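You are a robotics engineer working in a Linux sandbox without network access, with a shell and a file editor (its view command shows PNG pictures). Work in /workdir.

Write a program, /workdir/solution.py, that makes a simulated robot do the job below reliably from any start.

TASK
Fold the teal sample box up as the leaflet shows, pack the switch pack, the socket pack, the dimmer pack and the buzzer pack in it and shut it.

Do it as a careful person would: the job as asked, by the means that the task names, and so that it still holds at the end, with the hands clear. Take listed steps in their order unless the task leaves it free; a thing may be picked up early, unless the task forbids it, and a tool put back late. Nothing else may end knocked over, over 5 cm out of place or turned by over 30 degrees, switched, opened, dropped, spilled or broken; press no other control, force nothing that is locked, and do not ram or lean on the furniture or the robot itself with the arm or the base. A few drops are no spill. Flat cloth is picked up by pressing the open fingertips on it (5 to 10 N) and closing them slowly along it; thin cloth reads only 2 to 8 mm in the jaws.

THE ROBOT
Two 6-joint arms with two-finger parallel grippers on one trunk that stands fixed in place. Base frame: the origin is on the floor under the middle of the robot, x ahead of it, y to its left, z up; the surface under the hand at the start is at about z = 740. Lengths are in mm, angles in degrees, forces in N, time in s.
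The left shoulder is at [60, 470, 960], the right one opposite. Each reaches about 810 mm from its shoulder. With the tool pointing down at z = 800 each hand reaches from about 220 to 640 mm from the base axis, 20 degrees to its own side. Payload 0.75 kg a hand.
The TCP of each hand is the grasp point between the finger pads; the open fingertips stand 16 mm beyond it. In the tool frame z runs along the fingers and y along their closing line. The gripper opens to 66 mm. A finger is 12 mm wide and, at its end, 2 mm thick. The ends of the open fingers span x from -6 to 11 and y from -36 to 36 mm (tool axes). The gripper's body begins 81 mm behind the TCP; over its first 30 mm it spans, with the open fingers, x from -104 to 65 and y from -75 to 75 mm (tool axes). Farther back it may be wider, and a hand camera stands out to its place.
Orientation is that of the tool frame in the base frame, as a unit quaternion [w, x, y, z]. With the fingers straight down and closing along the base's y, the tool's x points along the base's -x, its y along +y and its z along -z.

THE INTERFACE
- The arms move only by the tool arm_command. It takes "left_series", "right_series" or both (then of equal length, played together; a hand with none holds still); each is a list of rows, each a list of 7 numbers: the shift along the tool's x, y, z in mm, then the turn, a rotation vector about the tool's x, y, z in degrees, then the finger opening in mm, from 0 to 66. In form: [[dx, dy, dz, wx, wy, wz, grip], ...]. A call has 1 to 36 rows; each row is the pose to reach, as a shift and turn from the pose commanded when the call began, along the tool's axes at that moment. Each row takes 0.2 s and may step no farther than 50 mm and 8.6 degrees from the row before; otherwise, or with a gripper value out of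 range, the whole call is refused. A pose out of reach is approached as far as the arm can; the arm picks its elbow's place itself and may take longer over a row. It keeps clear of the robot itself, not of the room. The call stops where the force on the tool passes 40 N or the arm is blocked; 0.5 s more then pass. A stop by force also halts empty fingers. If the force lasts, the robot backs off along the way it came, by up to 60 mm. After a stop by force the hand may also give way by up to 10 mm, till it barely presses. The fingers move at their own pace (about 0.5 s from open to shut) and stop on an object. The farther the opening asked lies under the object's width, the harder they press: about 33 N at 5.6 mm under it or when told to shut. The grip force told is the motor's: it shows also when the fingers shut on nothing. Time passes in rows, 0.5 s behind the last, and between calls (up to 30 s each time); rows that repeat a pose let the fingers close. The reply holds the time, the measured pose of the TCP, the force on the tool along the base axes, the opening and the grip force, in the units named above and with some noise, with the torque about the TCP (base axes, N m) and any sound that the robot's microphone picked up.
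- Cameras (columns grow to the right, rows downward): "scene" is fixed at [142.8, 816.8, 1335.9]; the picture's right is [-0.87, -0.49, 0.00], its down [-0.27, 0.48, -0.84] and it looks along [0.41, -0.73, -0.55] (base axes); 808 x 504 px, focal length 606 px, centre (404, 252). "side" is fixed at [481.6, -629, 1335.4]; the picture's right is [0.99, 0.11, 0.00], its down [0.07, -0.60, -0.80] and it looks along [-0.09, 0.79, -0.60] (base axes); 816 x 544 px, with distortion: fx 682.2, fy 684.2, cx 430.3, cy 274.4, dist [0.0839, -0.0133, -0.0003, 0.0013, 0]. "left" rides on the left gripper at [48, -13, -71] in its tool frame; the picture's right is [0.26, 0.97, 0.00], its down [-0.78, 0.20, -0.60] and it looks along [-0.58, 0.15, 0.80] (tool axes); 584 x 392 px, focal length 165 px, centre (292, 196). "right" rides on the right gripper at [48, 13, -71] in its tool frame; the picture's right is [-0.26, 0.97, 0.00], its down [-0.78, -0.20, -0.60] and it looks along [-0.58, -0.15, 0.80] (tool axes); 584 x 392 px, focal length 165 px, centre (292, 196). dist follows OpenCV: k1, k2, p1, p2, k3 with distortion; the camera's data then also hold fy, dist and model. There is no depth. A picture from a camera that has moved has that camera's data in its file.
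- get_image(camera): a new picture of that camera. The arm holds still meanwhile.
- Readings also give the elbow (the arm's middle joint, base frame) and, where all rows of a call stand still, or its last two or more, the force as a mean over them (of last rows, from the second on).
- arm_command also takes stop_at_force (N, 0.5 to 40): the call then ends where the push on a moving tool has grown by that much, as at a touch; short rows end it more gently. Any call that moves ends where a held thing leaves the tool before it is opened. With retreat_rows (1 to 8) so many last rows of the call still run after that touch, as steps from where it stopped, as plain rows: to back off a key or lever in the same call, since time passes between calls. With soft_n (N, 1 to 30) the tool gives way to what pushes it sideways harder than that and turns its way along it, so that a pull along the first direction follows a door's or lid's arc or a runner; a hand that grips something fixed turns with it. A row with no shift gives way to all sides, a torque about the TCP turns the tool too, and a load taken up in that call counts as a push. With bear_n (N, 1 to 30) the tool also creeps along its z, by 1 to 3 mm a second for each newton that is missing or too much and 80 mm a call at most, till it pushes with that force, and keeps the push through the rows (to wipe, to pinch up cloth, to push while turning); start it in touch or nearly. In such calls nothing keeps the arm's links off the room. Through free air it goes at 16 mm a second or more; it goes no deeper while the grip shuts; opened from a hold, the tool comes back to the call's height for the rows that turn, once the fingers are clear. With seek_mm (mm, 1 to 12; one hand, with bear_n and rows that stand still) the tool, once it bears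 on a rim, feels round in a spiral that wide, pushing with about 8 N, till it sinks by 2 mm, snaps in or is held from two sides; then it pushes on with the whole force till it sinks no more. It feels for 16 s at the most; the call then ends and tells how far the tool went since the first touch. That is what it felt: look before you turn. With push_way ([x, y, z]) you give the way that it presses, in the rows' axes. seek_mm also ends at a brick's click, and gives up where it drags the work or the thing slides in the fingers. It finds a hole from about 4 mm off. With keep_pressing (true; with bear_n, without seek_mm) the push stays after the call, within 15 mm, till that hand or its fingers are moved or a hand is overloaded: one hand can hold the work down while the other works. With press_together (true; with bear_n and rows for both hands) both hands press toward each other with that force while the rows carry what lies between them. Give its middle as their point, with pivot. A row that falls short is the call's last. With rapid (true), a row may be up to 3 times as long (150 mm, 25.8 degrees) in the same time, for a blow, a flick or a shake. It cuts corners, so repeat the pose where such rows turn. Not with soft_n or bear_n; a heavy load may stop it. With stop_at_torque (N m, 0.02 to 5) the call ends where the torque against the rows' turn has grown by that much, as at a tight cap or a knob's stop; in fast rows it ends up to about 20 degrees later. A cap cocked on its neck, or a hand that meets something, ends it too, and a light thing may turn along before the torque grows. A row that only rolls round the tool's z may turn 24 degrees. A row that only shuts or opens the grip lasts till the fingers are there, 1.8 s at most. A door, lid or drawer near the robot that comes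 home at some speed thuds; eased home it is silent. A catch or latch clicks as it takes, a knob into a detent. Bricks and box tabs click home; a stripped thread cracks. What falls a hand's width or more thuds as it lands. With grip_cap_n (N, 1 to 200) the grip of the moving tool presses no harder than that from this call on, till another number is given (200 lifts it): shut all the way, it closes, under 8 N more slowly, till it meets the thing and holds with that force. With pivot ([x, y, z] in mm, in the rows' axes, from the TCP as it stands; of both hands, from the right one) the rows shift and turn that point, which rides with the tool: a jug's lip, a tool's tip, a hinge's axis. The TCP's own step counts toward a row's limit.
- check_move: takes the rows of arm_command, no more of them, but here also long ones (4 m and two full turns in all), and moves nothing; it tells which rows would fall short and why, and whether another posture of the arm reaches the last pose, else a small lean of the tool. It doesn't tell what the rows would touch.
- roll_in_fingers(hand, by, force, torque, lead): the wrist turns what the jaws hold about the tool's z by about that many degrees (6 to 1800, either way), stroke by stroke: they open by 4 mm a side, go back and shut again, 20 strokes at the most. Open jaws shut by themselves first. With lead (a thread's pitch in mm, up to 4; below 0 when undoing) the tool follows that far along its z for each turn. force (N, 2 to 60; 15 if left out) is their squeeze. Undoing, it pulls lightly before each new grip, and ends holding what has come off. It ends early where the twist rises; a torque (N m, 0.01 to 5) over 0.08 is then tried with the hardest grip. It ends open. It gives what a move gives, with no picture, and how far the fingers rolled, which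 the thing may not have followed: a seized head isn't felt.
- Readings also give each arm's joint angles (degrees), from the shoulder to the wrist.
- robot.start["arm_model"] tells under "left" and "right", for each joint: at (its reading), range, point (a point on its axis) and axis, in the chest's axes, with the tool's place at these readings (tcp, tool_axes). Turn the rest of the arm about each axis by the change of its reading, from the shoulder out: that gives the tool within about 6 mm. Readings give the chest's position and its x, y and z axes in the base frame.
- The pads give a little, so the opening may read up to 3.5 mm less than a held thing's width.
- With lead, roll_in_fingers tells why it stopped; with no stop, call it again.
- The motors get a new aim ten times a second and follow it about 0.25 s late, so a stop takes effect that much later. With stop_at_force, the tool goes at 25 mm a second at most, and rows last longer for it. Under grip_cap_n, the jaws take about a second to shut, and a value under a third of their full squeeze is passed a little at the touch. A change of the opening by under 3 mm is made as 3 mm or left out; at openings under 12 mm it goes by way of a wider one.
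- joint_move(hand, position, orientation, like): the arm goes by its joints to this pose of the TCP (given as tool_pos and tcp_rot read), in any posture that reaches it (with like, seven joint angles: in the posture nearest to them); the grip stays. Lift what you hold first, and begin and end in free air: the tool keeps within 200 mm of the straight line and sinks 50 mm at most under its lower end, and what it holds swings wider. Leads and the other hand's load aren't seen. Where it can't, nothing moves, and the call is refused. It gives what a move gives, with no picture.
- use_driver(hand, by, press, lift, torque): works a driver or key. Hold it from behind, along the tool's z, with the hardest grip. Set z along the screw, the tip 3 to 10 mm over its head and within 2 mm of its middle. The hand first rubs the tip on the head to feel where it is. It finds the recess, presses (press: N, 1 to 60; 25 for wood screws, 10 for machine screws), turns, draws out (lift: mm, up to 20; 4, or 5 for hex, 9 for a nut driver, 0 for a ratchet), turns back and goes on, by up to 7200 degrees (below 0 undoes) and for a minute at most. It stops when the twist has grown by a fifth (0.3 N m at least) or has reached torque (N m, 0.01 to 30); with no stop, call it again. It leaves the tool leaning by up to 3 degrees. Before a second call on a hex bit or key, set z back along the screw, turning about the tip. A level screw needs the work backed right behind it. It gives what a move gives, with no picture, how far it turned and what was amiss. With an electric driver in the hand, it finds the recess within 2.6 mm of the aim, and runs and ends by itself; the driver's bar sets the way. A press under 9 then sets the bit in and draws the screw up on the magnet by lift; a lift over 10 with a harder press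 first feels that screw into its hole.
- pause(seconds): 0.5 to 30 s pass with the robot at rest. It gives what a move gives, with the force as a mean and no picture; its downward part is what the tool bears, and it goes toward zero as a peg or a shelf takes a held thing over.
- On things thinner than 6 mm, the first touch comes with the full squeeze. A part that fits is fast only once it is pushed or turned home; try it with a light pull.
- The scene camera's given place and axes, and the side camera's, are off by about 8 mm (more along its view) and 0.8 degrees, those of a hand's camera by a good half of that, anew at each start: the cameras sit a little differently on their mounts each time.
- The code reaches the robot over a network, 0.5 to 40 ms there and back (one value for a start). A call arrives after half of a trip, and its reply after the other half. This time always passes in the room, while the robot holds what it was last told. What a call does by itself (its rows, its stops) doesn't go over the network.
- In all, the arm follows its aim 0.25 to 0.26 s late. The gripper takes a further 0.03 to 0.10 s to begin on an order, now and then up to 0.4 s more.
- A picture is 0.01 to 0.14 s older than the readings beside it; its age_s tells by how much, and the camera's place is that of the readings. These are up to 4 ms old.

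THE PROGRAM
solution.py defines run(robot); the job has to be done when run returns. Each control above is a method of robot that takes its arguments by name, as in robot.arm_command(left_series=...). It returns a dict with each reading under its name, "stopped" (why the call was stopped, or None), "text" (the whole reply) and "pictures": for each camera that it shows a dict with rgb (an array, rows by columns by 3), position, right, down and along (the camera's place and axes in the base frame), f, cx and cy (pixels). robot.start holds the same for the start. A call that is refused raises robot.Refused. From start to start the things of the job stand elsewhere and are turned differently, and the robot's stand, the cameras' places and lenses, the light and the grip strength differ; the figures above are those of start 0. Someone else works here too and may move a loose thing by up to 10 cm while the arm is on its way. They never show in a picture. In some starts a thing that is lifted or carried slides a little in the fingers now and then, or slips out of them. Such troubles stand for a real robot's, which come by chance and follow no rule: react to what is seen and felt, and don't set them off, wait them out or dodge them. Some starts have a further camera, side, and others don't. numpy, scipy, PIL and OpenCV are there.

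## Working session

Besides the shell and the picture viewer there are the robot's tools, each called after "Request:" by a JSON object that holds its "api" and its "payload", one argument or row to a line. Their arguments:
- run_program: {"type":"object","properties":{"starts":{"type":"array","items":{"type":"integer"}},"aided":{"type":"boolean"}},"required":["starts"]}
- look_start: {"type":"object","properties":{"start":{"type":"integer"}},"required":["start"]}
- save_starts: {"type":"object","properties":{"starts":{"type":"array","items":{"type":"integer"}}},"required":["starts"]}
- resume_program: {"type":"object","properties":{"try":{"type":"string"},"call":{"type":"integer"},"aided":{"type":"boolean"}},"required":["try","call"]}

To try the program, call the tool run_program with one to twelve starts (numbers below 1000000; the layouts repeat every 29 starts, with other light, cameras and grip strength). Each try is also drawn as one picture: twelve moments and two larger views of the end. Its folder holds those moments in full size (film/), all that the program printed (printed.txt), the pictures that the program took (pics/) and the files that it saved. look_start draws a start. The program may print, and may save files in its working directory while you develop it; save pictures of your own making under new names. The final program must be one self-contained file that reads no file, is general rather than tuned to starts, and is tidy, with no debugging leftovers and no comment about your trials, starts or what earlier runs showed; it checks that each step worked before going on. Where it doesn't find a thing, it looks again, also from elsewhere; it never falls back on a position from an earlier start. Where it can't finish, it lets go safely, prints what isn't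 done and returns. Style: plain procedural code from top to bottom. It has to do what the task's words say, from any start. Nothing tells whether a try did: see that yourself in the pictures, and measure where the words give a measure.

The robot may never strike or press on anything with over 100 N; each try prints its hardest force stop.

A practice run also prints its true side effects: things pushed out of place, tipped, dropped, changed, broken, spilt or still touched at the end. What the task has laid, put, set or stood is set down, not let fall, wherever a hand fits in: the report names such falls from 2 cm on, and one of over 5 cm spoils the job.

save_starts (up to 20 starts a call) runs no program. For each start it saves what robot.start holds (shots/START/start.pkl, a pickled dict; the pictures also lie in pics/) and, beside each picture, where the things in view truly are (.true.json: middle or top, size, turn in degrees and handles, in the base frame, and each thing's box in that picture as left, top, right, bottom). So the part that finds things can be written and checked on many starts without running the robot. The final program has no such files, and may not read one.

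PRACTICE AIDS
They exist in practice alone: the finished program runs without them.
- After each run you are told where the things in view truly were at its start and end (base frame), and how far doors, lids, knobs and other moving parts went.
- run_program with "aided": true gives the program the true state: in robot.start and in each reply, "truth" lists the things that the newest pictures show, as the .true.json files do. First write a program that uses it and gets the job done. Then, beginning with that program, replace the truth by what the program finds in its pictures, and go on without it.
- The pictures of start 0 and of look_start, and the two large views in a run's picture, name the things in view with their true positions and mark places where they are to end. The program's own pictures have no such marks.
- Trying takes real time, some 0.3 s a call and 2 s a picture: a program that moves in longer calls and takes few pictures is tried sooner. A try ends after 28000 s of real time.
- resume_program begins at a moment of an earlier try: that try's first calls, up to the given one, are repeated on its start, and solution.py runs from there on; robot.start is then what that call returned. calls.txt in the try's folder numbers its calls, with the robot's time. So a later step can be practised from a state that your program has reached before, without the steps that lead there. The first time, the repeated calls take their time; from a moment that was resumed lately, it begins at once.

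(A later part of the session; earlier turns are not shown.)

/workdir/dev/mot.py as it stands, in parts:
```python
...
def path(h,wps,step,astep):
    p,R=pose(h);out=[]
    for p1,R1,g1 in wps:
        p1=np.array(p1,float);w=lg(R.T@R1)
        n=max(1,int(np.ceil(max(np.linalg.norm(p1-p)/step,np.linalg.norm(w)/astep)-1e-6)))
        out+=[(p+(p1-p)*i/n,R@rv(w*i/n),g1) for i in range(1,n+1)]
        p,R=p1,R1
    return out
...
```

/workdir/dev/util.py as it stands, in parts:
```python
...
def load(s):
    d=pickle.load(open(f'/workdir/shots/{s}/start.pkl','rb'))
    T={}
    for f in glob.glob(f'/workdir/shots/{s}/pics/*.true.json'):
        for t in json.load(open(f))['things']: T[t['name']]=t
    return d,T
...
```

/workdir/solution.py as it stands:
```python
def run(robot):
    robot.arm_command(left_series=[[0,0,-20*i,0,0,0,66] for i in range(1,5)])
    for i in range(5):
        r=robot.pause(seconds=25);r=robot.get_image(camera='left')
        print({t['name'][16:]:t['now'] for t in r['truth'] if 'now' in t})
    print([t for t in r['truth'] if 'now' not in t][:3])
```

```bash
cd /workdir; cat dev/mot.py dev/dry.py dev/mk.sh dev/crop.py dev/tv1.py dev/tv3.py dev/util.py; ls runs runs/047_start16 runs/045_start16
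```

```text
import time, pickle
S={'log':[],'n':0}
HANDS=('left','right')
ELO=np.array([-.17,.1,-.1,-.17,-.27,-.22]);EHI=np.array([.17,2.1,.8,.17,.27,.22])
KQ=np.radians([200,220,220,60,100,20])
DOWN=np.diag([-1.,1,-1]);EZ=np.array([0,0,1.]);TIP=np.array([3.8,0,16])
def unit(v):
    v=np.asarray(v,float);return v/np.linalg.norm(v)
def frame(z,y):
    z=unit(z);y=unit(np.asarray(y,float)-z*np.dot(y,z));return np.column_stack([np.cross(y,z),y,z])
def jac(h,q,at=np.zeros(3)):
    p,R=fk(h,q);J=np.zeros((6,6));t=p+R@at
    for j in range(6):
        d=q.copy();d[j]+=0.01;p1,R1=fk(h,d);J[:3,j]=(p1+R1@at-t)/.01;J[3:,j]=lg(R1@R.T)/.01
    return J
def qread(r,h):
    q=q6(r,h);p,R=fk(h,q);J=jac(h,q);w=np.array([1/.12]*3+[1/.06]*3);A=J*w[:,None]
    e=np.r_[np.array(r[h+'_tool_pos'])-p,lg(q2R(r[h+'_tcp_rot'])@R.T)]*w
    return q+np.linalg.solve(A.T@A+np.eye(6)/.035**2,A.T@e)
def init(robot):
    S['robot']=robot;r=robot.start;S['r']=r
    for h in HANDS:
        q=qread(r,h);S[h]=dict(qc=q-(ELO+EHI)/2,q=q,qm=q.copy(),qd=q.copy(),g=r[h+'_width'],off=np.zeros(6))
BODY=np.array([[0,y,-90,23] for y in (-60,-30,0,30,60)]+[[50,0,-84,24],[-90,0,-120,34],[-55,0,-125,27],[-10,0,-120,33],[0,0,-160,37],[0,0,-200,35]],float)
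FING=np.array([[3,2,8,7],[1,7,-12,13],[0,13,-34,20],[0,17,-58,26]],float)
def spheres(h,q,g):
    p,R,e,w=fk(h,q,True);f=FING+[0,g/2,0,0];T=np.vstack([f,f*[1,-1,1,1],BODY])
    return np.vstack([np.c_[p+T[:,:3]@R.T,T[:,3]],[[*(w+(e-w)*t),31] for t in (.15,.3,.45,.6,.8,1)]])
def gaps(a,b):
    hh=(np.linalg.norm(a[:,None,:3]-b[None,:,:3],axis=2)-a[:,None,3]-b[None,:,3]).min()
    return hh,(np.hypot(np.maximum(a[:,0]-200,0),np.maximum(a[:,2]-835,0))-a[:,3]).min()
def pose(h): return fk(h,S[h]['qd']+S[h]['off'])
def meas(h): return fk(h,S[h]['qm']+S[h]['off'])
def path(h,wps,step,astep):
    p,R=pose(h);out=[]
    for p1,R1,g1 in wps:
        p1=np.array(p1,float);w=lg(R.T@R1)
        n=max(1,int(np.ceil(max(np.linalg.norm(p1-p)/step,np.linalg.norm(w)/astep)-1e-6)))
        out+=[(p+(p1-p)*i/n,R@rv(w*i/n),g1) for i in range(1,n+1)]
        p,R=p1,R1
    return out
def go(step=22,astep=5.5,hold=0,left=None,right=None,free=True,push={},**kw):
    P={h:path(h,w,step,astep) for h,w in (('left',left),('right',right)) if w}
    n=max(len(v) for v in P.values())+hold
    for h in P: P[h]+=[P[h][-1]]*(n-len(P[h]))
    for k in range(0,n,30):
        a={};end={}
        for h in P:
            c=S[h];p0,R0=fk(h,c['qc']);q=c['q'].copy();e=np.clip(q-c['qc']+c.get('f',0),ELO,EHI);rows=[]
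            for p,R,g in P[h][k:k+30]:
                qd=ik(h,p,R,q+c['off'])
                if qd is None: raise RuntimeError(f'{h} cannot reach {np.round(p)}')
                ot=HANDS[h=='left'];gp=gaps(spheres(h,qd,min(g,66)),spheres(ot,S[ot]['qd']+S[ot]['off'],S[ot]['g']))
                if (len(P)==1 and gp[0]<0) or gp[1]<0 or (qd<QLO).any() or (qd>QHI).any(): raise RuntimeError(f'{h} at {np.round(p)} gaps {np.round(gp)} q {np.round(qd)}')
                qd=qd-c['off'];e=np.clip(e-12*(qd-q)*(EHI-ELO),ELO,EHI);q=qd;f=np.zeros(6)
                if h in push:
                    f=jac(h,q,TIP)[:3].T@np.array(push[h],float)*(0.0573/KQ)
                    e=np.clip(e-4*f*(EHI-ELO),ELO,EHI)
                pc,Rc=fk(h,qd-e+f);rows.append([float(x) for x in (*(R0.T@(pc-p0)),*lg(R0.T@Rc),g)])
            a[h+'_series']=rows;end[h]=(q,q-e+f,g,e,f)
        A={x:np.vstack([[0]*6+[v[0][6]],v]) for x,v in a.items()}
        m=np.ceil(np.max([np.maximum(np.linalg.norm(np.diff(v[:,:3],axis=0),axis=1)/46,np.linalg.norm(np.diff(v[:,3:6],axis=0),axis=1)/8.2) for v in A.values()],0)+1e-9).astype(int)
        a={x:[(v[i]+(v[i+1]-v[i])*j/m[i]).tolist() for i in range(len(m)) for j in range(1,m[i]+1)] for x,v in A.items()}
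        r=S['robot'].arm_command(**a,**kw);S['r']=r;S['n']+=1
        for h in HANDS:
            c=S[h];q=qread(r,h);
            if h in P and not r['stopped'] and np.abs(q-end[h][0]).max()>4: print('SHORT',h,np.round(q-end[h][0],1),r['text'][-200:])
            moved=np.abs(q-c['qm'])>0.2;c['qm']=q
            if r['stopped'] and (h in P or 'measured one' in r['stopped']):
                c.update(q=q,qd=q.copy(),qc=q-(0 if 'measured one' in r['stopped'] else (ELO+EHI)/2),f=0)
            elif h in P:
                qd,qc,g,e,f=end[h];fr=free and h not in push
                if fr:
                    at=((e<=ELO+1e-6)|(e>=EHI-1e-6))&moved
                    qc=np.where(at,qc+0.7*np.clip(q-qd,-.5,.5),q-np.clip(q-qc,ELO,EHI))
                c.update(q=q.copy() if fr else qd.copy(),qd=qd,qc=qc,g=g,f=f)
        if r['stopped']: print('STOP',r['stopped'][:110]);break
    return r
def settle(h,tol=0.6,n=4):
    for i in range(n):
        p,R=pose(h);m,M=meas(h)
        if np.linalg.norm(m+M@TIP-p-R@TIP)<tol: break
        go(**{h:[(p,R,S[h]['g'])]})
def jgo(h,p,R,g,**kw):
    q0=S[h]['qd']+S[h]['off'];q=ik(h,p,R);m=int(np.abs(q-q0).max()/5)+1
    return go(**{h:[(*fk(h,q0+(q-q0)*i/m),g) for i in range(1,m+1)]},step=35,astep=7,**kw)
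def shot(cam):
    r=S['robot'].get_image(camera=cam);c=r['pictures'][cam];S['n']+=1
    S['log'].append(dict(cam=cam,pic=c,r={k:v for k,v in S['r'].items() if k not in('pictures','truth')},truth=r.get('truth'),st={h:dict(S[h]) for h in HANDS}))
    return c
SHORT={'left side':'LS','right side':'RS','left front ear':'LF','right front ear':'RF','left back ear':'LB','right back ear':'RB','front wall':'FW','wall top':'WT','inner wall':'IW','back wall':'BW','lid':'LID','left lid wing':'LW','right lid wing':'RW','lid flap':'FL'}
def tr(tag='',show=True):
    T={t['name']:t for t in (S['r'].get('truth') or [])}
    b=T.get('teal sample box')
    if show: print(tag,'TRUE',(b['centre'],b['yaw'],b['tilt']) if b else None,' '.join(f"{s}={T['teal sample box '+n]['now']:.0f}" for n,s in SHORT.items() if 'teal sample box '+n in T and abs(T['teal sample box '+n]['now'])>=0.5))
    return T
def rep(h,tag='',at=TIP):
    r=S['r'];p,R=pose(h);m,M=meas(h);o,B=S['box']
    print(tag,h[0],'tip',np.round(B.T@(m+M@at-o),1),'err',np.round(B.T@(m+M@at-p-R@at),1),'F',np.round(B.T@r[h+'_ft_force']),'w',r[h+'_width'],*[l for l in r['text'].split('\n') if any(w in l for w in ('click','thud','sound','heard'))])
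def dump(): pickle.dump(S['log'],open('log.pkl','wb'))

def mark(name):
    print('MARK',name,S['n']);pickle.dump({k:v for k,v in S.items() if k not in('robot','log')}|{'r':{k:v for k,v in S['r'].items() if k!='pictures'}},open(f'state_{name}.pkl','wb'))
def restore(robot):
    S.update(pickle.loads(bytes.fromhex(STATE)));S['robot']=robot
# dry run of solution.py against a perfect robot (kinematics only); usage: dry.py  (needs embedded STATE)
import runpy,numpy as np,copy,os
os.chdir('/tmp');G=runpy.run_path('/workdir/solution.py');g=G['run'].__globals__
class Rb:
    def arm_command(s,**a):
        S=g['S'];r=dict(S['r']);r['stopped']=None;r['text']=''
        for h in ('left','right'):
            if h+'_series' in a:
                rows=np.array(a[h+'_series']);d=np.diff(np.vstack([np.zeros(7),rows]),axis=0)
                if np.linalg.norm(d[:,:3],axis=1).max()>50: print('long row')
                p0,R0=g['fk'](h,S[h]['qc']);w=rows[-1];q=g['ik'](h,p0+R0@w[:3],R0@g['rv'](w[3:6]),S[h]['qc'])+(g['ELO']+g['EHI'])/2;p,R=g['fk'](h,q)
                x=g['Rot'].from_matrix(R).as_quat();r.update({h+'_tool_pos':list(p),h+'_tcp_rot':[x[3],*x[:3]],h+'_joint angles':list(np.insert(q,2,0)),h+'_width':w[6]})
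        return r
    def pause(s,**a): return g['S']['r']
g["ang"]=lambda n,it=iter([30,62,93]*5):next(it)
for n in ('shot','relook','mark','dump','st','sync'): g[n]=lambda *a,**k:None
G['run'](Rb());print('dry ok')
#!/bin/bash
# usage: mk.sh [-s run name] files...
cd /workdir/dev
if [ "$1" = "-s" ]; then
python3 -c "
import glob,pickle
f=glob.glob('/workdir/runs/$2*/state_$3.pkl')[0];b=open(f,'rb').read();print('STATE=%r'%b.hex())
import sys;print('resume',f.split('/')[-2],pickle.loads(b)['n'],file=sys.stderr)" > ../solution.py; shift 3
else : > ../solution.py; fi
cat "$@" >> ../solution.py
# crop.py <run> <files...> : crops each picture round the teal pixels, writes tmp/a.png
import sys,glob,os,numpy as np,cv2
run=sorted(glob.glob('/workdir/runs/*'),key=os.path.getmtime)[-1] if sys.argv[1]=='last' else sorted(glob.glob('/workdir/runs/'+sys.argv[1]+'*'))[0]
fs=sorted(f for f in glob.glob(run+'/pics/*.png') if not os.path.basename(f).startswith('000'))
sel=sys.argv[2];fs=eval('fs['+sel+']') if ':' in sel else [fs[int(i)] for i in sel.split(',')];cols=int(sys.argv[3]) if len(sys.argv)>3 else 2
W=int(sys.argv[4]) if len(sys.argv)>4 else 520;ims=[]
for f in fs:
    im=cv2.imread(f);g=im.astype(int);m=((g[...,1]-g[...,2]>25)&(g[...,0]-g[...,2]>20)&(abs(g[...,0]-g[...,1])<25)).astype(np.uint8)
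    n,l,s,c=cv2.connectedComponentsWithStats(cv2.dilate(m,np.ones((9,9))));k=1+s[1:,4].argmax() if n>1 else 0;x,y,w,h=s[k,:4]
    r=int(max(w,h/.75)/2+15);cx,cy=x+w//2,y+h//2;im=cv2.getRectSubPix(im,(2*r,int(1.5*r)),(float(cx),float(cy)))
    im=cv2.resize(im,(W,int(W*.75)),interpolation=cv2.INTER_CUBIC);im=(255*(im/255.)**0.75).astype(np.uint8)
    cv2.putText(im,os.path.basename(f)[:-4],(4,16),0,0.5,(0,255,255),1);ims.append(im)
while len(ims)%cols: ims.append(ims[0]*0)
cv2.imwrite('/workdir/tmp/a.png',np.vstack([np.hstack(ims[i:i+cols]) for i in range(0,len(ims),cols)]))
import sys,time
sys.path.insert(0,'/workdir/dev')
from util import load
import maps2
exec(''.join(open('/workdir/src/'+f).read() for f in ('a_base.py','b_move.py','c_model.py','d_see.py')))
np.set_printoptions(precision=1,suppress=True,linewidth=170)
def begin(d):
    S.update(reply=d,fixed={},angles=dict(FLAT),packs={},leaflet=None,clicks=0)
    for h in HANDS:
        m,v=camera_mount(h,d['pictures'][h]);S[h]=dict(offset=np.zeros(6),mount=m,view=v,opening=66);rest_at(h,joint_reading(d,h),0)
    return {n:view_of(n,c) for n,c in d['pictures'].items()}
def draw(view,spot,angles):
    im=np.ascontiguousarray((255*(view['rgb']/255.)**.75).astype(np.uint8));im[view['clear']==0]//=2;im[view['clear']==0,0]+=50
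    P,f,a,l=box_edges(view,spot,angles);t=rot(2,spot[2]);px,n,o,fo=find_edges(view,placed(bent(folded(angles),P,f),spot),a@t.T,l@t.T,3)
    for p,k,oo in zip(px,fo,o): cv2.circle(im,p.round().astype(int).tolist(),1,(255,255,0) if k and abs(oo)<1.2 else (255,0,0),-1)
    return im
if __name__=='__main__':
  for s in map(int,sys.argv[1:] or range(29)):
    d,T=load(s);t=time.time();V=begin(d);tb=maps2.boxpose(T)
    ev=[box_evidence(v,FLAT,(400,150,0)) for v in V.values()]
    spot,sc=best_spot([e for e in ev if e[0]['camera']!='side'],grid(range(240,580,22),range(-150,420,22),range(-180,180,12)),22,12);S['box']=spot;t1=time.time()
    fits={n:fit_box(v,spot,FLAT,doubts(0,10,3),(24,16,10,5,3,3)) for n,v in V.items()}
    print(s,np.r_[(spot-tb)[:2],wrap(spot[2]-tb[2])],round(sc,2),{n[:2]:f and (int(f['count']),round(f['share'],2)) for n,f in fits.items()},round(t1-t,1),round(time.time()-t1,1),S['left']['mount'])
from tv1 import *
import pickle
from util import ortho
ims=[];out={}
for s in range(29):
    d,T=load(s);t=time.time();V=begin(d);S['box']=tb=maps2.boxpose(T);W=[]
    for n,v in V.items():
        f=fit_box(v,tb,FLAT,doubts(0,10,3),(30,24,16,10,5,3,3))
        if f and f['count']>60 and f['share']>.55: W.append(f['view'])
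    row=[]
    for p in PACK_COLOURS:
        fs=[(v['camera'],find_pack(v,p)) for v in W]
        S['packs'][p]=np.r_[T[p]['centre'][:2],T[p]['yaw']]
        row.append(' '.join(f"{c[:2]}{norm(f[1][:2]-T[p]['centre'][:2]):.0f}/{abs((f[1][2]-T[p]['yaw']+90)%180-90):.0f}" for c,f in fs if f))
    W=[v for v in W if v['camera']!='side' or s%2]
    t1=time.time();L=find_leaflet(W);t2=time.time();E=find_table_edge(W);out[s]=(tb,dict(S['packs']),L,E)
    print(s,' | '.join(row),E)
    res=3.;A=[ortho(d['pictures'][c],(0,0),-90,(-620,460),(100,850),740,res) for c in ('scene','side')]
    g=[a.astype(int).max(2) for a in A];im=np.where((g[0]>=g[-1])[...,None],A[0],A[-1]).copy();im=np.clip(im*1.3,0,255).astype(np.uint8)
    f=lambda P:np.c_[(620-P[:,1])/res,(850-P[:,0])/res].round().astype(np.int32)
    if L is not None: cv2.polylines(im,[f(placed([[0,210,0],[0,-210,0]],L))],True,(255,0,255),1)
    cv2.polylines(im,[f(placed([[0,-500,0],[0,600,0]],E))],False,(255,255,0),1);cv2.putText(im,str(s),(5,20),0,0.7,(255,255,0),2);ims.append(im)
pickle.dump(out,open('../tmp/layouts.pkl','wb'))
ims.append(ims[0]*0);cv2.imwrite('../tmp/a.png',np.vstack([np.hstack(ims[i*5:i*5+5]) for i in range(6)])[...,::-1])
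import numpy as np, cv2, json, glob, pickle
def load(s):
    d=pickle.load(open(f'/workdir/shots/{s}/start.pkl','rb'))
    T={}
    for f in glob.glob(f'/workdir/shots/{s}/pics/*.true.json'):
        for t in json.load(open(f))['things']: T[t['name']]=t
    return d,T
def project(c,P):
    P=np.asarray(P,float)
    d=P-np.asarray(c['position'])
    x=d@np.asarray(c['right']);y=d@np.asarray(c['down']);z=d@np.asarray(c['along'])
    z=np.where(z>1,z,np.nan)
    x=x/z;y=y/z
    if c.get('dist') is not None:
        k1,k2,p1,p2,k3=c['dist'];r2=x*x+y*y
        k=1+k1*r2+k2*r2*r2+k3*r2**3
        x,y=x*k+2*p1*x*y+p2*(r2+2*x*x),y*k+p1*(r2+2*y*y)+2*p2*x*y
    return np.stack([c['cx']+c['f']*x,c['cy']+c.get('fy',c['f'])*y],-1)
def ortho(c,o,yaw,xr,yr,z,res):
    xs=np.arange(xr[0],xr[1],res);ys=np.arange(yr[1],yr[0],-res)
    X,Y=np.meshgrid(xs,ys);a=np.radians(yaw)
    P=np.stack([o[0]+X*np.cos(a)-Y*np.sin(a),o[1]+X*np.sin(a)+Y*np.cos(a),np.full_like(X,z)],-1)
    uv=np.nan_to_num(project(c,P),nan=-1).astype(np.float32)
    return cv2.remap(c['rgb'],uv[...,0],uv[...,1],cv2.INTER_CUBIC)
def save(p,im): cv2.imwrite(p,im[...,::-1])
runs:
003_start22
004_start22
004_start6
005_start22
006_start22
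007_start22
008_start22
008_start44
009_start22
010_start22
011_start22
012_start22
013_start22
014_start16
015_start16
016_start16
017_start16
018_start16
019_start16
020_start16
021_start16
022_start16
023_start16
024_start16
025_start16
026_start16
027_start16
028_start16
029_start16
030_start16
031_start16
032_start16
033_start16
034_start16
035_start16
036_start16
037_start16
038_start16
039_start16
040_start16
041_start16
042_start16
043_start16
044_start16
045_start16
046_start16
047_start16

runs/045_start16:
calls.txt
film
film.png
log.pkl
pics
printed.txt
solution.py
state_bw.pkl
state_p55.pkl
state_shut.pkl

runs/047_start16:
calls.txt
film
film.png
pics
printed.txt
solution.py
```

```bash
cd /workdir/runs; for r in 030 036 038 039 040 041 042 043 045 046; do echo "=== $r"; sed -n '/^def run/,$p' ${r}_start16/solution.py | cut -c1-230; done; for r in 039 041 043 046; do echo "== $r"; cut -c1-150 ${r}_start16/printed.txt | head -50; done
```

```text
=== 030
def run(robot):
    restore(robot)
    try:
        h='left';unhold('right');jgo('right',np.array([330,-300,950.]),DOWN,0);sync()
        shift(h,-1,[385,130,0]);sync()
        c,d,L=[0,-122.5,0],[0,-1,0],52.5
        jgo(h,*flap(c,d,1)(-10,90,0,66))
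        for t1 in (60,90):
            cycle(h,c,d,1,L,max(0,ang('WT')+ang('IW')),t1);sync()
        mark('iw')
        roll(ang('WT')+ang('IW'),-10,22)
        mark('front');shot('right');shot('side')
    finally: dump()
=== 036
def run(robot):
    restore(robot)
    try:
        sync();x,side=-38,22;S['right']['bias']=np.zeros(3)
        def P(y,z,lam,yb,sq=0): return RP(x,side,[y,z],lam,min(66,(y-yb)/cd(lam)),1,sq)
        go(right=[P(-60,24,0,-70.5,5)],grip_cap_n=200,hold=4);st('a','right');print(S['r']['text'])
        go(right=[P(-60,24,0,-70.5,11)],hold=4);st('b','right');print(S['r']['text'][-400:])
        mark('sq')
        go(right=[P(-45,24,0,-75)],hold=4);st('open','right');shot('right');shot('scene')
    finally: dump()
=== 038
def run(robot):
    restore(robot)
    try:
        sync();x,side=-38,24;S['right']['bias']=np.zeros(3)
        def P(y,z,lam,yb,sq=0): return RP(x,side,[y,z],lam,min(66,(y-yb)/cd(lam)),1,sq)
        go(right=[P(-52,24,0,-73)],hold=3);st('open','right');sync()
        go(right=[P(-52,41,0,-73)],hold=1);st('up','right')
        go(right=[P(-60.5,41,0,-70.5,10)],hold=4);st('sq','right');sync()
        mark('hsq')
        def TT(k,az,a,roll):
            z,y=lean(az,a);p,R,g=hp([45,-65.5,53+k],z,y,0);R1=R@Rz(roll);return p+R@TIP-R1@TIP,R1,0
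        best=max((min(margin('left',[TT(k,az,a,r) for k in (30,0)]),20)-a*.3,az,a,r) for az in range(0,100,15) for a in (15,25,35) for r in range(-180,180,30));print(best)
        T=lambda k:TT(k,*best[1:])
        p,R,g=T(30);jgo('left',p+[30,80,30],R,0);go(left=[T(30)]);go(left=[T(6)]);settle('left');st('L')
        for F in (10,20,30):
            go(left=[T(1)],push={'left':-F*EZ},hold=1);st(f'F{F}')
        go(right=[P(-59,41,0,-72)],hold=4);st('ease','right')
        go(left=[T(30)]);st('off')
        go(right=[P(-45,41,0,-80)],hold=4);st('open','right');shot('right')
    finally: dump()
=== 039
def run(robot):
    restore(robot)
    try:
        x,side=-38,24
        def P(y,z,lam,yb,sq=0): return RP(x,side,[y,z],lam,min(66,(y-yb)/cd(lam)),1,sq)
        go(right=[P(-60.5,41,0,-70.5,10)],hold=10);st('sq','right')
        for z in (28,22,16,10):
            go(right=[P(-60.5,z,0,-70.5,10)],hold=1);st(str(z),'right');print(S['r']['right_ft_force'],S['r']['text'].split('\n')[-2:][0][:0],[l for l in S['r']['text'].split('\n') if ':' not in l or 'ound' in l])
        mark('down')
        go(right=[P(-59,14,0,-72)],hold=4);st('ease','right')
        go(right=[P(-45,20,0,-80)],hold=4);st('open','right');shot('right')
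    finally: dump()
=== 040
def run(robot):
    restore(robot)
    try:
        x,side=-38,24
        def P(y,z,lam,yb,sq=0): return RP(x,side,[y,z],lam,min(66,(y-yb)/cd(lam)),1,sq)
        go(right=[P(-60.5,26,0,-70.5,10)])
        go(right=[P(-50,26,0,-80)],hold=3);go(right=[P(-50,90,0,-80)]);go(right=[hp([-30,-200,150],[0.2,0.1,-1],[0,1,0],30)]);st('free','right');sync();mark('rolled')
        T=lambda k,x=0:hp([x,-61.5,53+k],-EZ,[0,1,0],0)
        jgo('left',*T(40));go(left=[T(6)]);settle('left');st('L')
        for F in (8,14,20,26):
            go(left=[T(1)],push={'left':-F*EZ},hold=2);st(f'F{F}');print(S['r']['left_ft_force'],S['r'].get('sound'),S['r'].get('sounds'))
        go(left=[T(30)]);st('off');shot('left');print(list(S['r'].keys()))
    finally: dump()
=== 041
def run(robot):
    restore(robot)
    try:
        h='left';seat(h);sync();mark('seated')
        jgo(h,*pitch(h,0,34,60));go(left=[pitch(h,0,34)],grip_cap_n=200);settle(h);go(left=[pitch(h,0)],hold=4);st('pinch')
        for a,b in ((0,20),(20,50),(50,80),(80,96)):
            go(left=[pitch(h,t,0,0,3) for t in range(a+2,b+1,4)]);st(f'p{b}')
        shot('scene')
        go(left=[pitch(h,t,0,0,1) for t in range(92,45,-4)]);st('back')
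        go(left=[pitch(h,48,20)]*2+[pitch(h,48,34)]*2+[pitch(h,48,34,60)]);st('rel');shot('scene');shot('left');mark('pitched')
    finally: dump()
=== 042
def run(robot):
    restore(robot)
    try:
        h='left';sync()
        for n,c,d,s in (('LW',[-79.7,197,0],[-1,0,0],1),('RW',[79.7,197,0],[1,0,0],-1),('FL',[0,247,0],[0,1,0],1)):
            t0=0
            for i in range(4):
                ua,path=fold_path(42,t0,178);P=flap(c,d,s)
                if i==0: jgo(h,*P(ua,75,0,66))
                cycle(h,c,d,s,42,t0,178,n);sync();t0=ang(n)
                if path[-1][0]>170: break
            mark(n)
        shot('scene')
    finally: dump()
=== 043
def run(robot):
    restore(robot)
    try:
        h='left';sync();hold('right',[55,-66.5,51],-100,42,F=16,s=-1);sync()
        ear2(h,1,1,77);sync();ear2(h,-1,1,78)
        unhold('right');p,R=pose('right');go(right=[(p+[0,-130,30],R,0)]);sync();mark('ears2')
        jgo(h,*pitch(h,0,34,60));go(left=[pitch(h,0,34)],grip_cap_n=200);settle(h);go(left=[pitch(h,0)],hold=4);st('pinch')
        for a,b in ((0,20),(20,50),(50,80),(80,96)):
            go(left=[pitch(h,t,0,0,3) for t in range(a+2,b+1,4)]);st(f'p{b}')
        go(left=[pitch(h,t,0,0,1) for t in range(92,45,-4)]);st('back');mark('pitched')
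        go(left=[pitch(h,t,0,0,0) for t in range(44,-1,-4)]);st('down')
        go(left=[pitch(h,0,34)]*3+[pitch(h,0,34,60)]);st('rel');sync();mark('bw')
    finally: dump()
=== 045
def run(robot):
    restore(robot)
    try:
        h='left';sync();c,d,s=[0,247,0],[0,1,0],1;jgo(h,*flap(c,d,s)(-21,75,0,66))
        cycle(h,c,d,s,42,0,178,'FL');sync();cycle(h,c,d,s,42,ang('FL'),135,'FL');sync()
        hold('right',[55,-66.5,51],-100,42,F=16,s=-1);sync()
        ear2(h,1,1,77);sync();ear2(h,-1,1,78)
        unhold('right');p,R=pose('right');go(right=[(p+[0,-130,30],R,0)]);sync()
        jgo(h,*pitch(h,0,34,60));go(left=[pitch(h,0,34)],grip_cap_n=200);settle(h);go(left=[pitch(h,0)],hold=4)
        go(left=[pitch(h,t,0,0,3) for t in range(2,96,4)]);st(f'p')
        go(left=[pitch(h,t,0,0,0) for t in range(92,-1,-4)]);st('down')
        go(left=[pitch(h,0,34)]*3+[pitch(h,0,34,60)]);st('rel');sync()
        go(left=[hp([0,60,230],-EZ,[0,1,0],50)])
        p,R,g=lidA(24,0,110);jgo(h,p+[0,70,130],R,60);go(left=[(p+[0,70,0],R,60)]);mark('bw')
        hold('right',[0,-66.5,51],-100,42,F=14,s=-1);sync()
        go(left=[lidA(b,0,110) for b in range(24,91,6)]);st('b90')
        go(left=[lidA(90,phi,110-phi*.95) for phi in range(0,56,5)]);st('phi55');mark('p55')
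        unhold('right',25);jgo('right',*sty(-105,85));sync()
        go(left=[lidB(37)]);settle(h);st('B37');shot('scene')
        go(right=[sty(-95,80)]);settle('right');go(right=[sty(-48,80)]);st('flap','right');shot('scene')
        go(left=[lidB(25)],right=[sty(-53,61)],step=6,astep=3);st('in','right')
        go(right=[sty(-100,75)]);st('out','right')
        go(left=[lidB(13)],hold=2);st('shut');mark('shut')
        p,R=pose(h);go(left=[(p+[0,5,0],R,66),(p+[0,10,70],R,66)]);st('off');go(left=[(p+120*EZ,R,50)],hold=25);st('wait');shot('left')
        robot.pause(seconds=20);S['r']=robot.pause(seconds=1);st('later')
    finally: dump()
=== 046
def run(robot):
    restore(robot)
    try:
        h='left';sync()
        def pr_(t): print(t,{t['name'][16:]:t['now'] for t in S['r']['truth'] if 'now' in t and t['name'][16:] in ('lid','back wall','lid flap','front wall','left back ear','right back ear')},np.round(truepose(),1))
        d=lambda t:np.array([0,cd(t),sd(t)]);A=lambda z,a,g:hp([0,14,z],-d(90-a),d(-a),g,g,-1)
        pr_('0');go(left=[A(51.5,5,66)],hold=2);pr_('B off');shot('scene')
        for z in (53,54.5,56,58,61,65,70):
            go(left=[A(z,0,66)],hold=4);pr_(z)
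        shot('scene');shot('right')
    finally: dump()
== 039
sq: +[-38 -58 44] -[-38 -70 44] w11.2 | 381 144 -1 z11 t6 LS=88 RS=88 LF=90 LB=78 RB=77 FW=89 WT=72 IW=101 BW=4 LID=2
28: +[-38 -59 33] -[-38 -71 33] w11.2 | 381 145 -1 z4 t2 LS=88 RS=88 LF=90 LB=78 RB=77 FW=89 WT=72 IW=102 BW=2
[-8.9, -24.0, 4.8]  []
22: +[-36 -60 28] -[-36 -69 28] w8.3 | 381 148 -0 z2 t0 LS=88 RS=88 LF=90 LB=78 RB=77 FW=90 WT=72 IW=108
[0.0, 1.8, 6.2]  []
16: +[-36 -60 28] -[-36 -68 28] w8.3 | 381 148 -0 z2 t0 LS=88 RS=88 LF=90 LB=78 RB=77 FW=90 WT=72 IW=108
[-4.3, -11.3, 15.4]  []
10: +[-36 -59 28] -[-36 -67 28] w8.3 | 381 148 -0 z1 t0 LS=88 RS=88 LF=90 LB=78 RB=77 FW=90 WT=72 IW=108
[-0.1, 5.3, 30.1]  []
MARK down 243
ease: +[-40 -58 5] -[-40 -71 5] w13.0 | 381 149 -0 z2 t0 LS=89 RS=88 LF=90 LB=78 RB=77 FW=90 WT=74 IW=105
open: +[-39 -46 13] -[-39 -81 13] w35.3 | 381 149 -0 z1 t0 LS=88 RS=88 LF=90 LB=78 RB=77 FW=90 WT=74 IW=105
== 041
F10: +[-31 -64 54] -[29 -64 54] w60.1 | 381 148 -0 z2 t0 LS=89 RS=89 LF=90 LB=78 RB=77 FW=90 WT=83 IW=96 heard: click, click
F18: +[-31 -64 54] -[29 -64 54] w60.1 | 381 148 -0 z2 t0 LS=89 RS=89 LF=90 LB=78 RB=77 FW=90 WT=86 IW=93
MARK seated 253
pinch: +[-0 -61 14] -[-0 -69 14] w8.3 | 381 149 -0 z2 t0 LS=89 RS=89 LF=90 LB=78 RB=77 FW=90 WT=88 IW=93
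p20: +[0 -52 50] -[0 -60 52] w8.6 | 381 154 -1 z23 t14 LS=89 RS=89 LF=90 LB=78 RB=77 FW=90 WT=86 IW=95 BW=9 LID=5
p50: +[1 -9 120] -[1 -15 127] w9.7 | 381 177 -0 z69 t43 LS=89 RS=89 LF=90 LB=79 RB=78 FW=90 WT=86 IW=95 BW=19 LID=24
STOP stopped in row 8 (left hand): the force on the tool passed its limit at 40 N (the readings are from after the 
p80: +[-1 40 148] -[-1 38 156] w8.3 | 379 192 0 z85 t75 LS=89 RS=89 LF=90 LB=87 RB=87 FW=90 WT=76 IW=105 BW=56 LID=19
p96: +[6 88 144] -[6 89 152] w8.3 | 387 218 1 z83 t95 LS=89 RS=89 LF=90 LB=89 RB=89 FW=90 WT=76 IW=105 BW=81 LID=14
back: +[6 -9 119] -[5 -15 125] w8.3 | 387 170 1 z63 t49 LS=89 RS=89 LF=90 LB=85 RB=85 FW=90 WT=76 IW=105 BW=42 LID=12
rel: +[2 43 147] -[2 20 172] w34.2 | 389 143 2 z1 t0 LS=88 RS=89 LB=82 RB=82 WT=76 IW=103 BW=30 LID=12 LW=1
MARK pitched 268
== 043
hold: +[52 -70 53] -[52 -70 53] w0.0 | 377 146 1 z2 t0 RS=89
29.496612403291152 1
pinch: +[44 76 29] -[43 74 29] w1.8 | 378 147 1 z1 t0 LS=89
 max: +[69 24 29] -[72 24 29] w2.9 | 378 146 1 z3 t1 RB=158
rest: +[47 77 84] -[46 57 84] w19.8 | 380 149 -1 z2 t0 RS=91 RB=90
18.291736248010835 1
pinch: +[-44 74 30] -[-43 73 30] w1.8 | 380 149 -1 z1 t0 
 max: +[-67 27 30] -[-70 26 30] w2.9 | 380 149 -1 z1 t0 LB=158
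rest: +[-49 75 84] -[-49 55 83] w19.8 | 376 150 1 z2 t0 LB=91
MARK ears2 357
pinch: +[0 -61 16] -[0 -70 16] w8.3 | 376 151 0 z2 t0 IW=93
p20: +[1 -52 54] -[1 -60 56] w8.3 | 377 154 0 z24 t16 FW=90 BW=12 LID=4
p50: +[2 -5 109] -[2 -11 116] w8.6 | 377 178 1 z55 t47 BW=44
p80: +[1 59 132] -[1 57 141] w8.6 | 375 210 0 z69 t77 LB=90 RB=89 BW=77 LID=0
p96: +[1 91 133] -[1 92 141] w8.6 | 375 226 0 z71 t91 LB=94 RB=94 BW=91
back: +[-0 -8 104] -[-0 -14 110] w8.6 | 375 177 -0 z50 t45 LB=90 RB=89 BW=45
MARK pitched 369
down: +[-3 -58 16] -[-3 -66 16] w8.3 | 373 155 0 z3 t2 FW=90 BW=34
rel: +[-4 -47 61] -[-4 -82 61] w34.6 | 373 155 0 z1 t0 BW=33
MARK bw 371
== 046
0 {'back wall': 90.5, 'lid': 92.5, 'right back ear': 90.0, 'front wall': 89.5, 'left back ear': 90.0, 'lid flap': 87.8} [370.  147.    1.2]
B off {'back wall': 90.5, 'lid': 92.5, 'right back ear': 90.0, 'front wall': 89.5, 'left back ear': 90.1, 'lid flap': 87.8} [370.  146.    1.2]
53 {'back wall': 90.4, 'lid': 92.4, 'front wall': 89.5, 'right back ear': 89.9, 'left back ear': 89.9, 'lid flap': 87.8} [370.  146.    1.2]
54.5 {'lid': 92.1, 'back wall': 87.5, 'front wall': 89.5, 'right back ear': 89.5, 'lid flap': 87.5, 'left back ear': 89.8} [370.  146.    1.2]
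56 {'lid': 92.1, 'back wall': 87.5, 'front wall': 89.5, 'lid flap': 87.5, 'right back ear': 89.5, 'left back ear': 89.8} [370.  146.    1.2]
58 {'lid': 92.1, 'back wall': 87.5, 'front wall': 89.5, 'lid flap': 87.5, 'right back ear': 89.5, 'left back ear': 89.8} [370.  146.    1.2]
61 {'lid': 92.1, 'back wall': 87.5, 'front wall': 89.5, 'lid flap': 87.5, 'right back ear': 89.5, 'left back ear': 89.8} [370.  146.    1.2]
65 {'lid': 92.1, 'back wall': 87.5, 'front wall': 89.5, 'lid flap': 87.5, 'right back ear': 89.5, 'left back ear': 89.8} [370.  146.    1.2]
70 {'lid': 92.1, 'back wall': 87.5, 'front wall': 89.5, 'lid flap': 87.5, 'right back ear': 89.5, 'left back ear': 89.8} [370.  146.    1.2]
```

```bash
cd /workdir/runs; for r in 033 034 035 037; do echo "=== $r"; sed -n '/^def run/,$p' ${r}_start16/solution.py | cut -c1-230;  cut -c1-130 ${r}_start16/printed.txt | head -32; done; head -14 030_start16/printed.txt | cut -c1-130; cd ..; python3 -c "
import sys,pickle;sys.path.insert(0,'dev')
from util import *
np.set_printoptions(precision=0,suppress=True,linewidth=200)
print({n for s in range(29) for n in load(s)[1] if 'teal' not in n})
L=pickle.load(open('tmp/layouts.pkl','rb'))
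for s in range(0,29,2): b,P,Le,E=L[s];print(s,b,*[p for p in P.values()],Le,E)
"
```

```text
=== 033
def run(robot):
    restore(robot)
    try:
        sync();roll(ang('WT')+ang('IW'),-10,20)
        mark('front');shot('right');shot('side')
    finally: dump()
hold: +[19 30 6] -[19 30 6] w0.0 | 384 137 -1 z1 t0 LS=82 RS=76 LF=79 RF=66 LB=79 RB=78 WT=19
60: +[-9 -80 88] -[-9 -80 88] w0.0 | 383 137 -0 z1 t0 LS=79 RS=69 LF=82 RF=76 LB=79 RB=78 FW=60 WT=42 IW=12
(70, 50, 12): +[-11 -56 87] -[-3 -90 67] w40.0 | 383 137 -0 z1 t0 LS=78 RS=69 LF=86 RF=84 LB=79 RB=78 FW=76 WT=42 IW=12
(76, 60, 12): +[-11 -42 80] -[0 -82 51] w50.4 | 383 137 -0 z1 t0 LS=78 RS=69 LF=91 RF=98 LB=79 RB=78 FW=85 WT=45 IW=14
(81, 72, 12): +[-10 -31 71] -[2 -75 38] w56.2 | 383 137 -0 z1 t0 LS=80 RS=73 LF=103 RF=113 LB=79 RB=78 FW=92 WT=50 IW=16
(84, 82, 12): +[-10 -28 63] -[2 -73 32] w55.8 | 383 137 -0 z1 t0 LS=80 RS=78 LF=103 RF=116 LB=79 RB=78 FW=92 WT=43 IW=37
(85, 90, 15): +[-7 -24 61] -[3 -70 32] w55.8 | 383 137 -0 z1 t0 LS=81 RS=79 LF=103 RF=116 LB=79 RB=78 FW=92 WT=43 IW=41
(85, 90, 30): +[-6 -27 57] -[2 -69 34] w48.2 | 383 138 -0 z1 t0 LS=81 RS=81 LF=102 RF=116 LB=79 RB=78 FW=92 WT=36 IW=55
(86, 90, 45): +[-6 -28 56] -[-1 -68 39] w43.9 | 383 138 -0 z1 t0 LS=81 RS=82 LF=102 RF=115 LB=79 RB=78 FW=92 WT=30 IW=65
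MARK w135 214
free: +[-6 -30 55] -[-1 -68 39] w42.1 | 383 138 -0 z1 t0 LS=82 RS=83 LF=102 RF=115 LB=79 RB=78 FW=92 WT=28 IW=69
(88, 90, 60): +[-6 -32 54] -[-3 -68 45] w37.8 | 383 138 -0 z1 t0 LS=82 RS=84 LF=100 RF=113 LB=79 RB=78 FW=92 WT=20 IW=80
(89, 90, 75): +[-6 -33 52] -[-5 -68 48] w35.6 | 383 138 -0 z1 t0 LS=82 RS=85 LF=98 RF=112 LB=79 RB=78 FW=91 WT=14 IW=89
(90, 90, 90): +[-12 -66 9] -[-12 -74 10] w8.3 | 382 133 -1 z1 t0 LS=88 RS=88 LF=90 RF=90 LB=78 RB=77 FW=90 WT=61 IW=118
STOP stopped in row 2 (right hand): the force on the tool passed its limit at 44 N (the readings are from after the
open: +[-12 -63 5] -[-12 -85 6] w22.3 | 381 124 -0 z2 t0 LS=88 RS=88 LF=90 RF=90 LB=78 RB=77 FW=90 WT=51 IW=113
MARK front 219
=== 034
def run(robot):
    restore(robot)
    try:
        sync();roll(ang('WT')+ang('IW'),-40,18)
        shot('right');shot('side')
    finally: dump()
hold: +[18 32 6] -[18 32 6] w0.0 | 384 137 -1 z1 t0 LS=82 RS=76 LF=79 RF=66 LB=79 RB=78 WT=19
60: +[-40 -78 89] -[-40 -78 89] w0.0 | 384 137 -1 z1 t0 LS=79 RS=69 LF=83 RF=78 LB=79 RB=78 FW=63 WT=40 IW=11
(-64, 84, 32, -94): +[-41 -61 87] -[-35 -91 69] w35.3 | 384 137 -1 z1 t0 LS=78 RS=69 LF=86 RF=83 LB=79 RB=78 FW=75 WT=40 IW=11
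(-54, 76, 36, -84): +[-39 -52 80] -[-32 -83 58] w38.5 | 384 137 -1 z1 t0 LS=78 RS=69 LF=88 RF=92 LB=79 RB=78 FW=82 WT=42 IW=12
(-48, 68, 36, -79): +[-38 -45 74] -[-31 -76 52] w38.5 | 384 137 -1 z1 t0 LS=78 RS=70 LF=95 RF=102 LB=79 RB=78 FW=88 WT=45 IW=14
(-44, 60, 34, -77): +[-38 -40 68] -[-32 -72 46] w38.9 | 384 137 -1 z1 t0 LS=81 RS=74 LF=99 RF=110 LB=79 RB=78 FW=89 WT=55 IW=15
(-42, 52, 32, -76): +[-38 -37 62] -[-32 -70 41] w39.6 | 384 137 -1 z1 t0 LS=84 RS=80 LF=103 RF=117 LB=79 RB=78 FW=91 WT=64 IW=16
(-42, 44, 28, -75): +[-38 -38 51] -[-33 -73 34] w39.2 | 384 137 -1 z1 t0 LS=89 RS=92 LF=99 RF=117 LB=79 RB=78 FW=89 WT=81 IW=20
(-45, 36, 22, -74): +[-38 -38 51] -[-34 -71 38] w35.6 | 384 137 -1 z1 t0 LS=89 RS=92 LF=97 RF=116 LB=79 RB=78 FW=88 WT=81 IW=20
MARK w135 213
free: +[-39 -39 51] -[-34 -71 38] w35.6 | 384 137 -1 z1 t0 LS=89 RS=92 LF=97 RF=116 LB=79 RB=78 FW=88 WT=81 IW=20
(-50, 34, 12, -72): +[-38 -39 51] -[-36 -72 44] w33.1 | 384 137 -1 z1 t0 LS=88 RS=92 LF=92 RF=114 LB=79 RB=78 FW=88 WT=80 IW=22
(-55, 36, 5, -71): +[-38 -41 51] -[-37 -72 47] w32.0 | 384 137 -1 z1 t0 LS=87 RS=92 LF=92 RF=113 LB=79 RB=78 FW=88 WT=77 IW=28
(-59, 38, 0, -70.5): +[-39 -44 51] -[-39 -74 50] w29.5 | 383 136 -1 z1 t0 LS=87 RS=92 LF=91 RF=112 LB=79 RB=78 FW=87 WT=74 IW=33
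MARK shut 217
30: +[-39 -45 51] -[-38 -73 50] w28.4 | 383 136 -1 z1 t0 LS=87 RS=92 LF=90 RF=111 LB=79 RB=78 FW=87 WT=71 IW=38
STOP stopped in row 2 (right hand): the force on the tool passed its limit at 40 N (the readings are from after the
22: +[-38 -41 51] -[-38 -78 50] w37.8 | 383 136 -1 z1 t0 LS=87 RS=87 LF=93 RF=94 LB=79 RB=78 FW=90 WT=71 IW=35
14: +[-34 -47 48] -[-34 -61 47] w14.0 | 386 147 0 z1 t0 LS=90 RS=90 LF=93 RF=93 LB=78 RB=77 FW=91 WT=94 IW=40
MARK slid 220
time_s: 460.8
left_tool_pos: [383.9, 218.1, 848.0]
left_tcp_rot: [0.121, 0.802, -0.56, 0.167]
left_ft_force: [0.5, -0.2, -0.2]
left_torque: [0.01, 0.08, 0.01]
left_width: 0.0
left_gripper_force: 0.1
left_joint angles: [30.6, 13.5, 0.0, 120.1, 30.2, 31.3, 116.8]
left_elbow: [169.9, 405.1, 1238.0]
right_tool_pos: [347.0, 80.2, 804.9]
right_tcp_rot: [0.152, 0.012, 0.988, 0.029]
right_ft_force: [-12.0, -24.0, 16.2]
=== 035
def run(robot):
    restore(robot)
    try:
        sync();x,side=-38,18
        def P(y,z,lam,yb): return RP(x,side,[y,z],lam,min(66,(y-yb)/cd(lam)),1)
        go(right=[P(-57,50,0,-71),P(-36,52,10,-71)],grip_cap_n=30);st('a','right')
        for k in ((-32,40,10,-71),(-38,28,6,-71),(-47,22,3,-71),(-54,20,0,-71),(-58,20,0,-71),(-60,20,0,-70.5)):
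            servo('right',[P(*k)],1,2);st(str(k),'right');print(S['r']['text'].split('\n')[-2:]) if 'chest' not in S['r']['text'].split('\n')[-2] else 0
        mark('shut');shot('right')
        go(right=[P(-45,20,0,-75)],hold=2);st('open','right')
    finally: dump()
a: +[-37 -36 57] -[-35 -70 51] w35.3 | 386 151 -0 z1 t0 LS=86 RS=86 LF=89 RF=89 LB=78 RB=77 FW=85 WT=71 IW=27
(-32, 40, 10, -71): +[-37 -30 43] -[-35 -69 35] w39.6 | 385 154 -0 z2 t0 LS=88 RS=88 LF=89 RF=89 LB=78 RB=77 FW=86 WT=80 IW=39
STOP stopped in row 1 (right hand): the held thing left the tool; the commanded pose is now the measured one
(-38, 28, 6, -71): +[-39 -38 31] -[-37 -70 27] w33.1 | 384 152 -0 z1 t0 LS=89 RS=89 LF=89 RF=89 LB=78 RB=77 FW=88 WT=89 IW=52
STOP stopped in row 1 (right hand): the held thing left the tool; the commanded pose is now the measured one
(-47, 22, 3, -71): +[-37 -45 26] -[-37 -69 24] w23.4 | 384 150 0 z1 t0 LS=90 RS=90 LF=90 RF=90 LB=78 RB=77 FW=89 WT=95 IW=59
(-54, 20, 0, -71): +[-37 -52 26] -[-37 -71 25] w19.1 | 384 148 -0 z1 t0 LS=90 RS=90 LF=90 RF=90 LB=78 RB=77 FW=89 WT=94 IW=66
(-58, 20, 0, -71): +[-37 -53 26] -[-37 -70 25] w17.6 | 384 148 -0 z2 t0 LS=90 RS=89 LF=90 RF=90 LB=78 RB=77 FW=89 WT=90 IW=72
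(-60, 20, 0, -70.5): +[-37 -54 26] -[-37 -71 26] w17.3 | 384 147 0 z2 t0 LS=89 RS=89 LF=90 RF=90 LB=78 RB=77 FW=89 WT=88 IW=75
MARK shut 233
Traceback (most recent call last):
  File "solution.py", line 389, in run
    go(right=[P(-45,20,0,-75)],hold=2);st('open','right')
    ~~^^^^^^^^^^^^^^^^^^^^^^^^^^^^^^^^
  File "solution.py", line 94, in go
    if (len(P)==1 and gp[0]<0) or gp[1]<0 or (qd<QLO).any() or (qd>QHI).any(): raise RuntimeError(f'{h} at {np.round(p)} gaps {np.
                                                                               ^^^^^^^^^^^^^^^^^^^^^^^^^^^^^^^^^^^^^^^^^^^^^^^^^^^
RuntimeError: right at [347.  86. 776.] gaps [56. 50.] q [ 68.  70.  27. -17.  76.  71.]
=== 037
def run(robot):
    restore(robot)
    try:
        sync();x,side=-38,22;S['right']['bias']=np.zeros(3)
        def P(y,z,lam,yb,sq=0): return RP(x,side,[y,z],lam,min(66,(y-yb)/cd(lam)),1,sq)
        go(right=[P(-42,24,0,-80)],hold=3);st('open','right')
        go(right=[P(-42,80,0,-85),hp([-30,-170,110],[0.3,0.2,-1],[0,1,0],0)]);st('free','right');sync()
        mark('free')
        L=lambda z,g,y=-65.5,sq=0:hp([30,y,z],[0,-.0,-1],[0,1,0],g,max(0,g-sq))
        jgo('left',*L(100,60));go(left=[L(40,60)]);settle('left');st('L')
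        go(left=[L(40,0)],hold=5);st('sq40');sync()
        go(left=[L(35,0)],hold=1);st('35')
        go(left=[L(30,0)],hold=1);st('30')
        go(left=[L(22,0)],hold=1);st('22');mark('lsq')
        go(left=[L(22,30)],hold=4);st('open');shot('left')
    finally: dump()
open: +[-37 -41 27] -[-37 -79 27] w38.2 | 384 150 0 z1 t0 LS=88 RS=88 LF=89 LB=78 RB=77 FW=88 WT=76 IW=71
STOP stopped in row 7 (right hand): the held thing left the tool; the commanded pose is now the measured one
free: +[-34 -123 92] -[-34 -123 92] w0.0 | 382 134 2 z2 t0 LS=82 RS=76 LF=80 LB=78 RB=77 FW=50 WT=53 IW=47
MARK free 237
Traceback (most recent call last):
  File "solution.py", line 389, in run
    jgo('left',*L(100,60));go(left=[L(40,60)]);settle('left');st('L')
    ~~~^^^^^^^^^^^^^^^^^^^
  File "solution.py", line 126, in jgo
    return go(**{h:[(*fk(h,q0+(q-q0)*i/m),g) for i in range(1,m+1)]},step=35,astep=7,**kw)
  File "solution.py", line 94, in go
    if (len(P)==1 and gp[0]<0) or gp[1]<0 or (qd<QLO).any() or (qd>QHI).any(): raise RuntimeError(f'{h} at {np.round(p)} gaps {np.
                                                                               ^^^^^^^^^^^^^^^^^^^^^^^^^^^^^^^^^^^^^^^^^^^^^^^^^^^
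RuntimeError: left at [418.  76. 855.] gaps [ -2. 175.] q [47. 41. 67.  3. 71. 55.]
pinch: +[-85 -1 17] -[-83 -1 17] w1.8 | 410 187 -3 z2 t0 LS=90 RS=76 LF=79 RF=66 LB=79 RB=78
moved: +[-108 0 80] -[-68 0 80] w40.0 | 384 132 -0 z2 t0 LS=82 RS=76 LF=79 RF=66 LB=79 RB=78
 close 62: +[-0 -113 3] -[-0 -173 1] w60.5 | 384 133 -0 z2 t0 LS=82 RS=76 LF=79 RF=66 LB=79 RB=78
 up 52 58: +[-0 -113 4] -[-0 -155 41] w55.8 | 384 134 -0 z2 t0 LS=82 RS=76 LF=79 RF=66 LB=79 RB=78 WT=34 IW=16
 rest: +[-1 -113 46] -[-1 -179 47] w65.9 | 384 134 -1 z2 t0 LS=82 RS=76 LF=79 RF=66 LB=79 RB=78 WT=12 IW=1
 close 60: +[-1 -111 3] -[-1 -172 3] w61.9 | 384 134 -1 z2 t0 LS=82 RS=76 LF=79 RF=66 LB=79 RB=78 WT=12 IW=1
 up 61 55: +[-1 -112 5] -[-1 -154 41] w55.4 | 384 134 -1 z2 t0 LS=82 RS=76 LF=79 RF=66 LB=79 RB=78 WT=46 IW=16
 rest: +[-0 -113 44] -[-1 -179 44] w65.9 | 384 137 -1 z2 t0 LS=82 RS=76 LF=79 RF=66 LB=79 RB=78 WT=19 IW=2
MARK iw 199
hold: +[15 32 6] -[15 32 6] w0.0 | 384 137 -1 z1 t0 LS=82 RS=76 LF=79 RF=66 LB=79 RB=78 WT=19
touch: +[-13 -173 4] -[-13 -173 4] w0.0 | 384 137 -1 z1 t0 LS=82 RS=76 LF=79 RF=66 LB=79 RB=78 WT=19 IW=2
60: +[-7 -86 85] -[-7 -86 85] w0.0 | 384 137 -1 z1 t0 LS=80 RS=69 LF=81 RF=74 LB=79 RB=78 FW=55 WT=44 IW=12
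85: +[-10 -35 80] -[-0 -66 57] w40.3 | 384 137 -1 z1 t0 LS=78 RS=70 LF=100 RF=106 LB=79 RB=78 FW=91 WT=42 IW=12
90: +[-9 -24 66] -[3 -68 37] w53.3 | 384 137 -1 z1 t0 LS=78 RS=78 LF=120 RF=118 LB=79 RB=78 FW=95 WT=55 IW=17
{'buzzer pack', 'dimmer pack', 'leaflet', 'marker pen', 'socket pack', 'switch pack'}
0 [437. 186. -22.] [ 524. -194. -146.] [400. -72. 160.] [ 495. -100.  -83.] [ 597. -123.   86.] [722. 311.  12.] [292.   0.   0.]
2 [394. 111.  22.] [ 307. -350.   97.] [ 347. -122.  -64.] [ 502. -128.   98.] [ 269. -130.    4.] [624. 160.  -4.] [209.   0.   0.]
4 [367.  97. -29.] [ 255. -189.   59.] [567. -92. -30.] [ 454. -104.  127.] [ 438. -244.   99.] [614. 304.  -2.] [204.   4.   1.]
6 [391. 158.  -6.] [ 304. -107. -132.] [ 544. -120. -177.] [444. -75.  42.] [ 485. -195.  -10.] [610. 177.   0.] [204.   4.   1.]
8 [431. 108. -23.] [ 339. -170.  -98.] [ 478. -188.  -71.] [ 412. -114.  178.] [ 600. -104. -136.] [662. 160.  -4.] [248.  -4.  -1.]
10 [442. 204.   2.] [ 366. -226.  -60.] [ 544. -164.  -43.] [ 375. -101.   14.] [ 626. -233.   63.] [622. 187.  14.] [248.  -4.  -1.]
12 [342. 135.   2.] [ 289. -103.  126.] [ 395. -298.   74.] [ 409. -164. -136.] [501. -19. 100.] [618. 185.  -1.] [196.   0.   0.]
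14 [475. 219.   1.] [ 396. -142.  -14.] [ 388. -230.   83.] [571. -99. -76.] [565. -21. -24.] [740. 310.  -1.] [300.   5.   1.]
16 [423. 178.  14.] [ 312. -122. -141.] [ 529. -322.  -31.] [ 405. -119.   99.] [ 434. -339.   89.] [664. 188.  -4.] [248.   4.   1.]
18 [389. 192.  12.] [500. -41. 169.] [369. -46.   7.] [ 474. -173.  122.] [587. -77. -10.] [597. 304.   2.] [240.   0.   0.]
20 [501. 175.  15.] [416. -66.  60.] [ 413. -156.  125.] [548. -68.  32.] [ 575. -224.  -90.] [736. 239.   7.] [300.   5.   1.]
22 [428.  41.  14.] [ 501. -218. -112.] [ 313. -176.  165.] [ 417. -245.  -53.] [ 458. -336. -139.] [694. 116.  -5.] [248.   0.   0.]
24 [463. 141. -16.] [ 474. -118. -156.] [ 571. -191.   66.] [ 625. -110.  161.] [ 451. -264.   24.] [712. 258. -17.] [296.   5.   1.]
26 [510. 190.  -4.] [366. -48. 116.] [613. -98. -72.] [ 457. -281.  162.] [ 557. -176.   -8.] [678. 284.   6.] [296.   0.   0.]
28 [268. 348.  33.] [439. -90.  27.] [281.  77. 102.] [451. 100. -33.] [533.  56. -78.] [376. 471.  37.] [110. 110.  45.]
```

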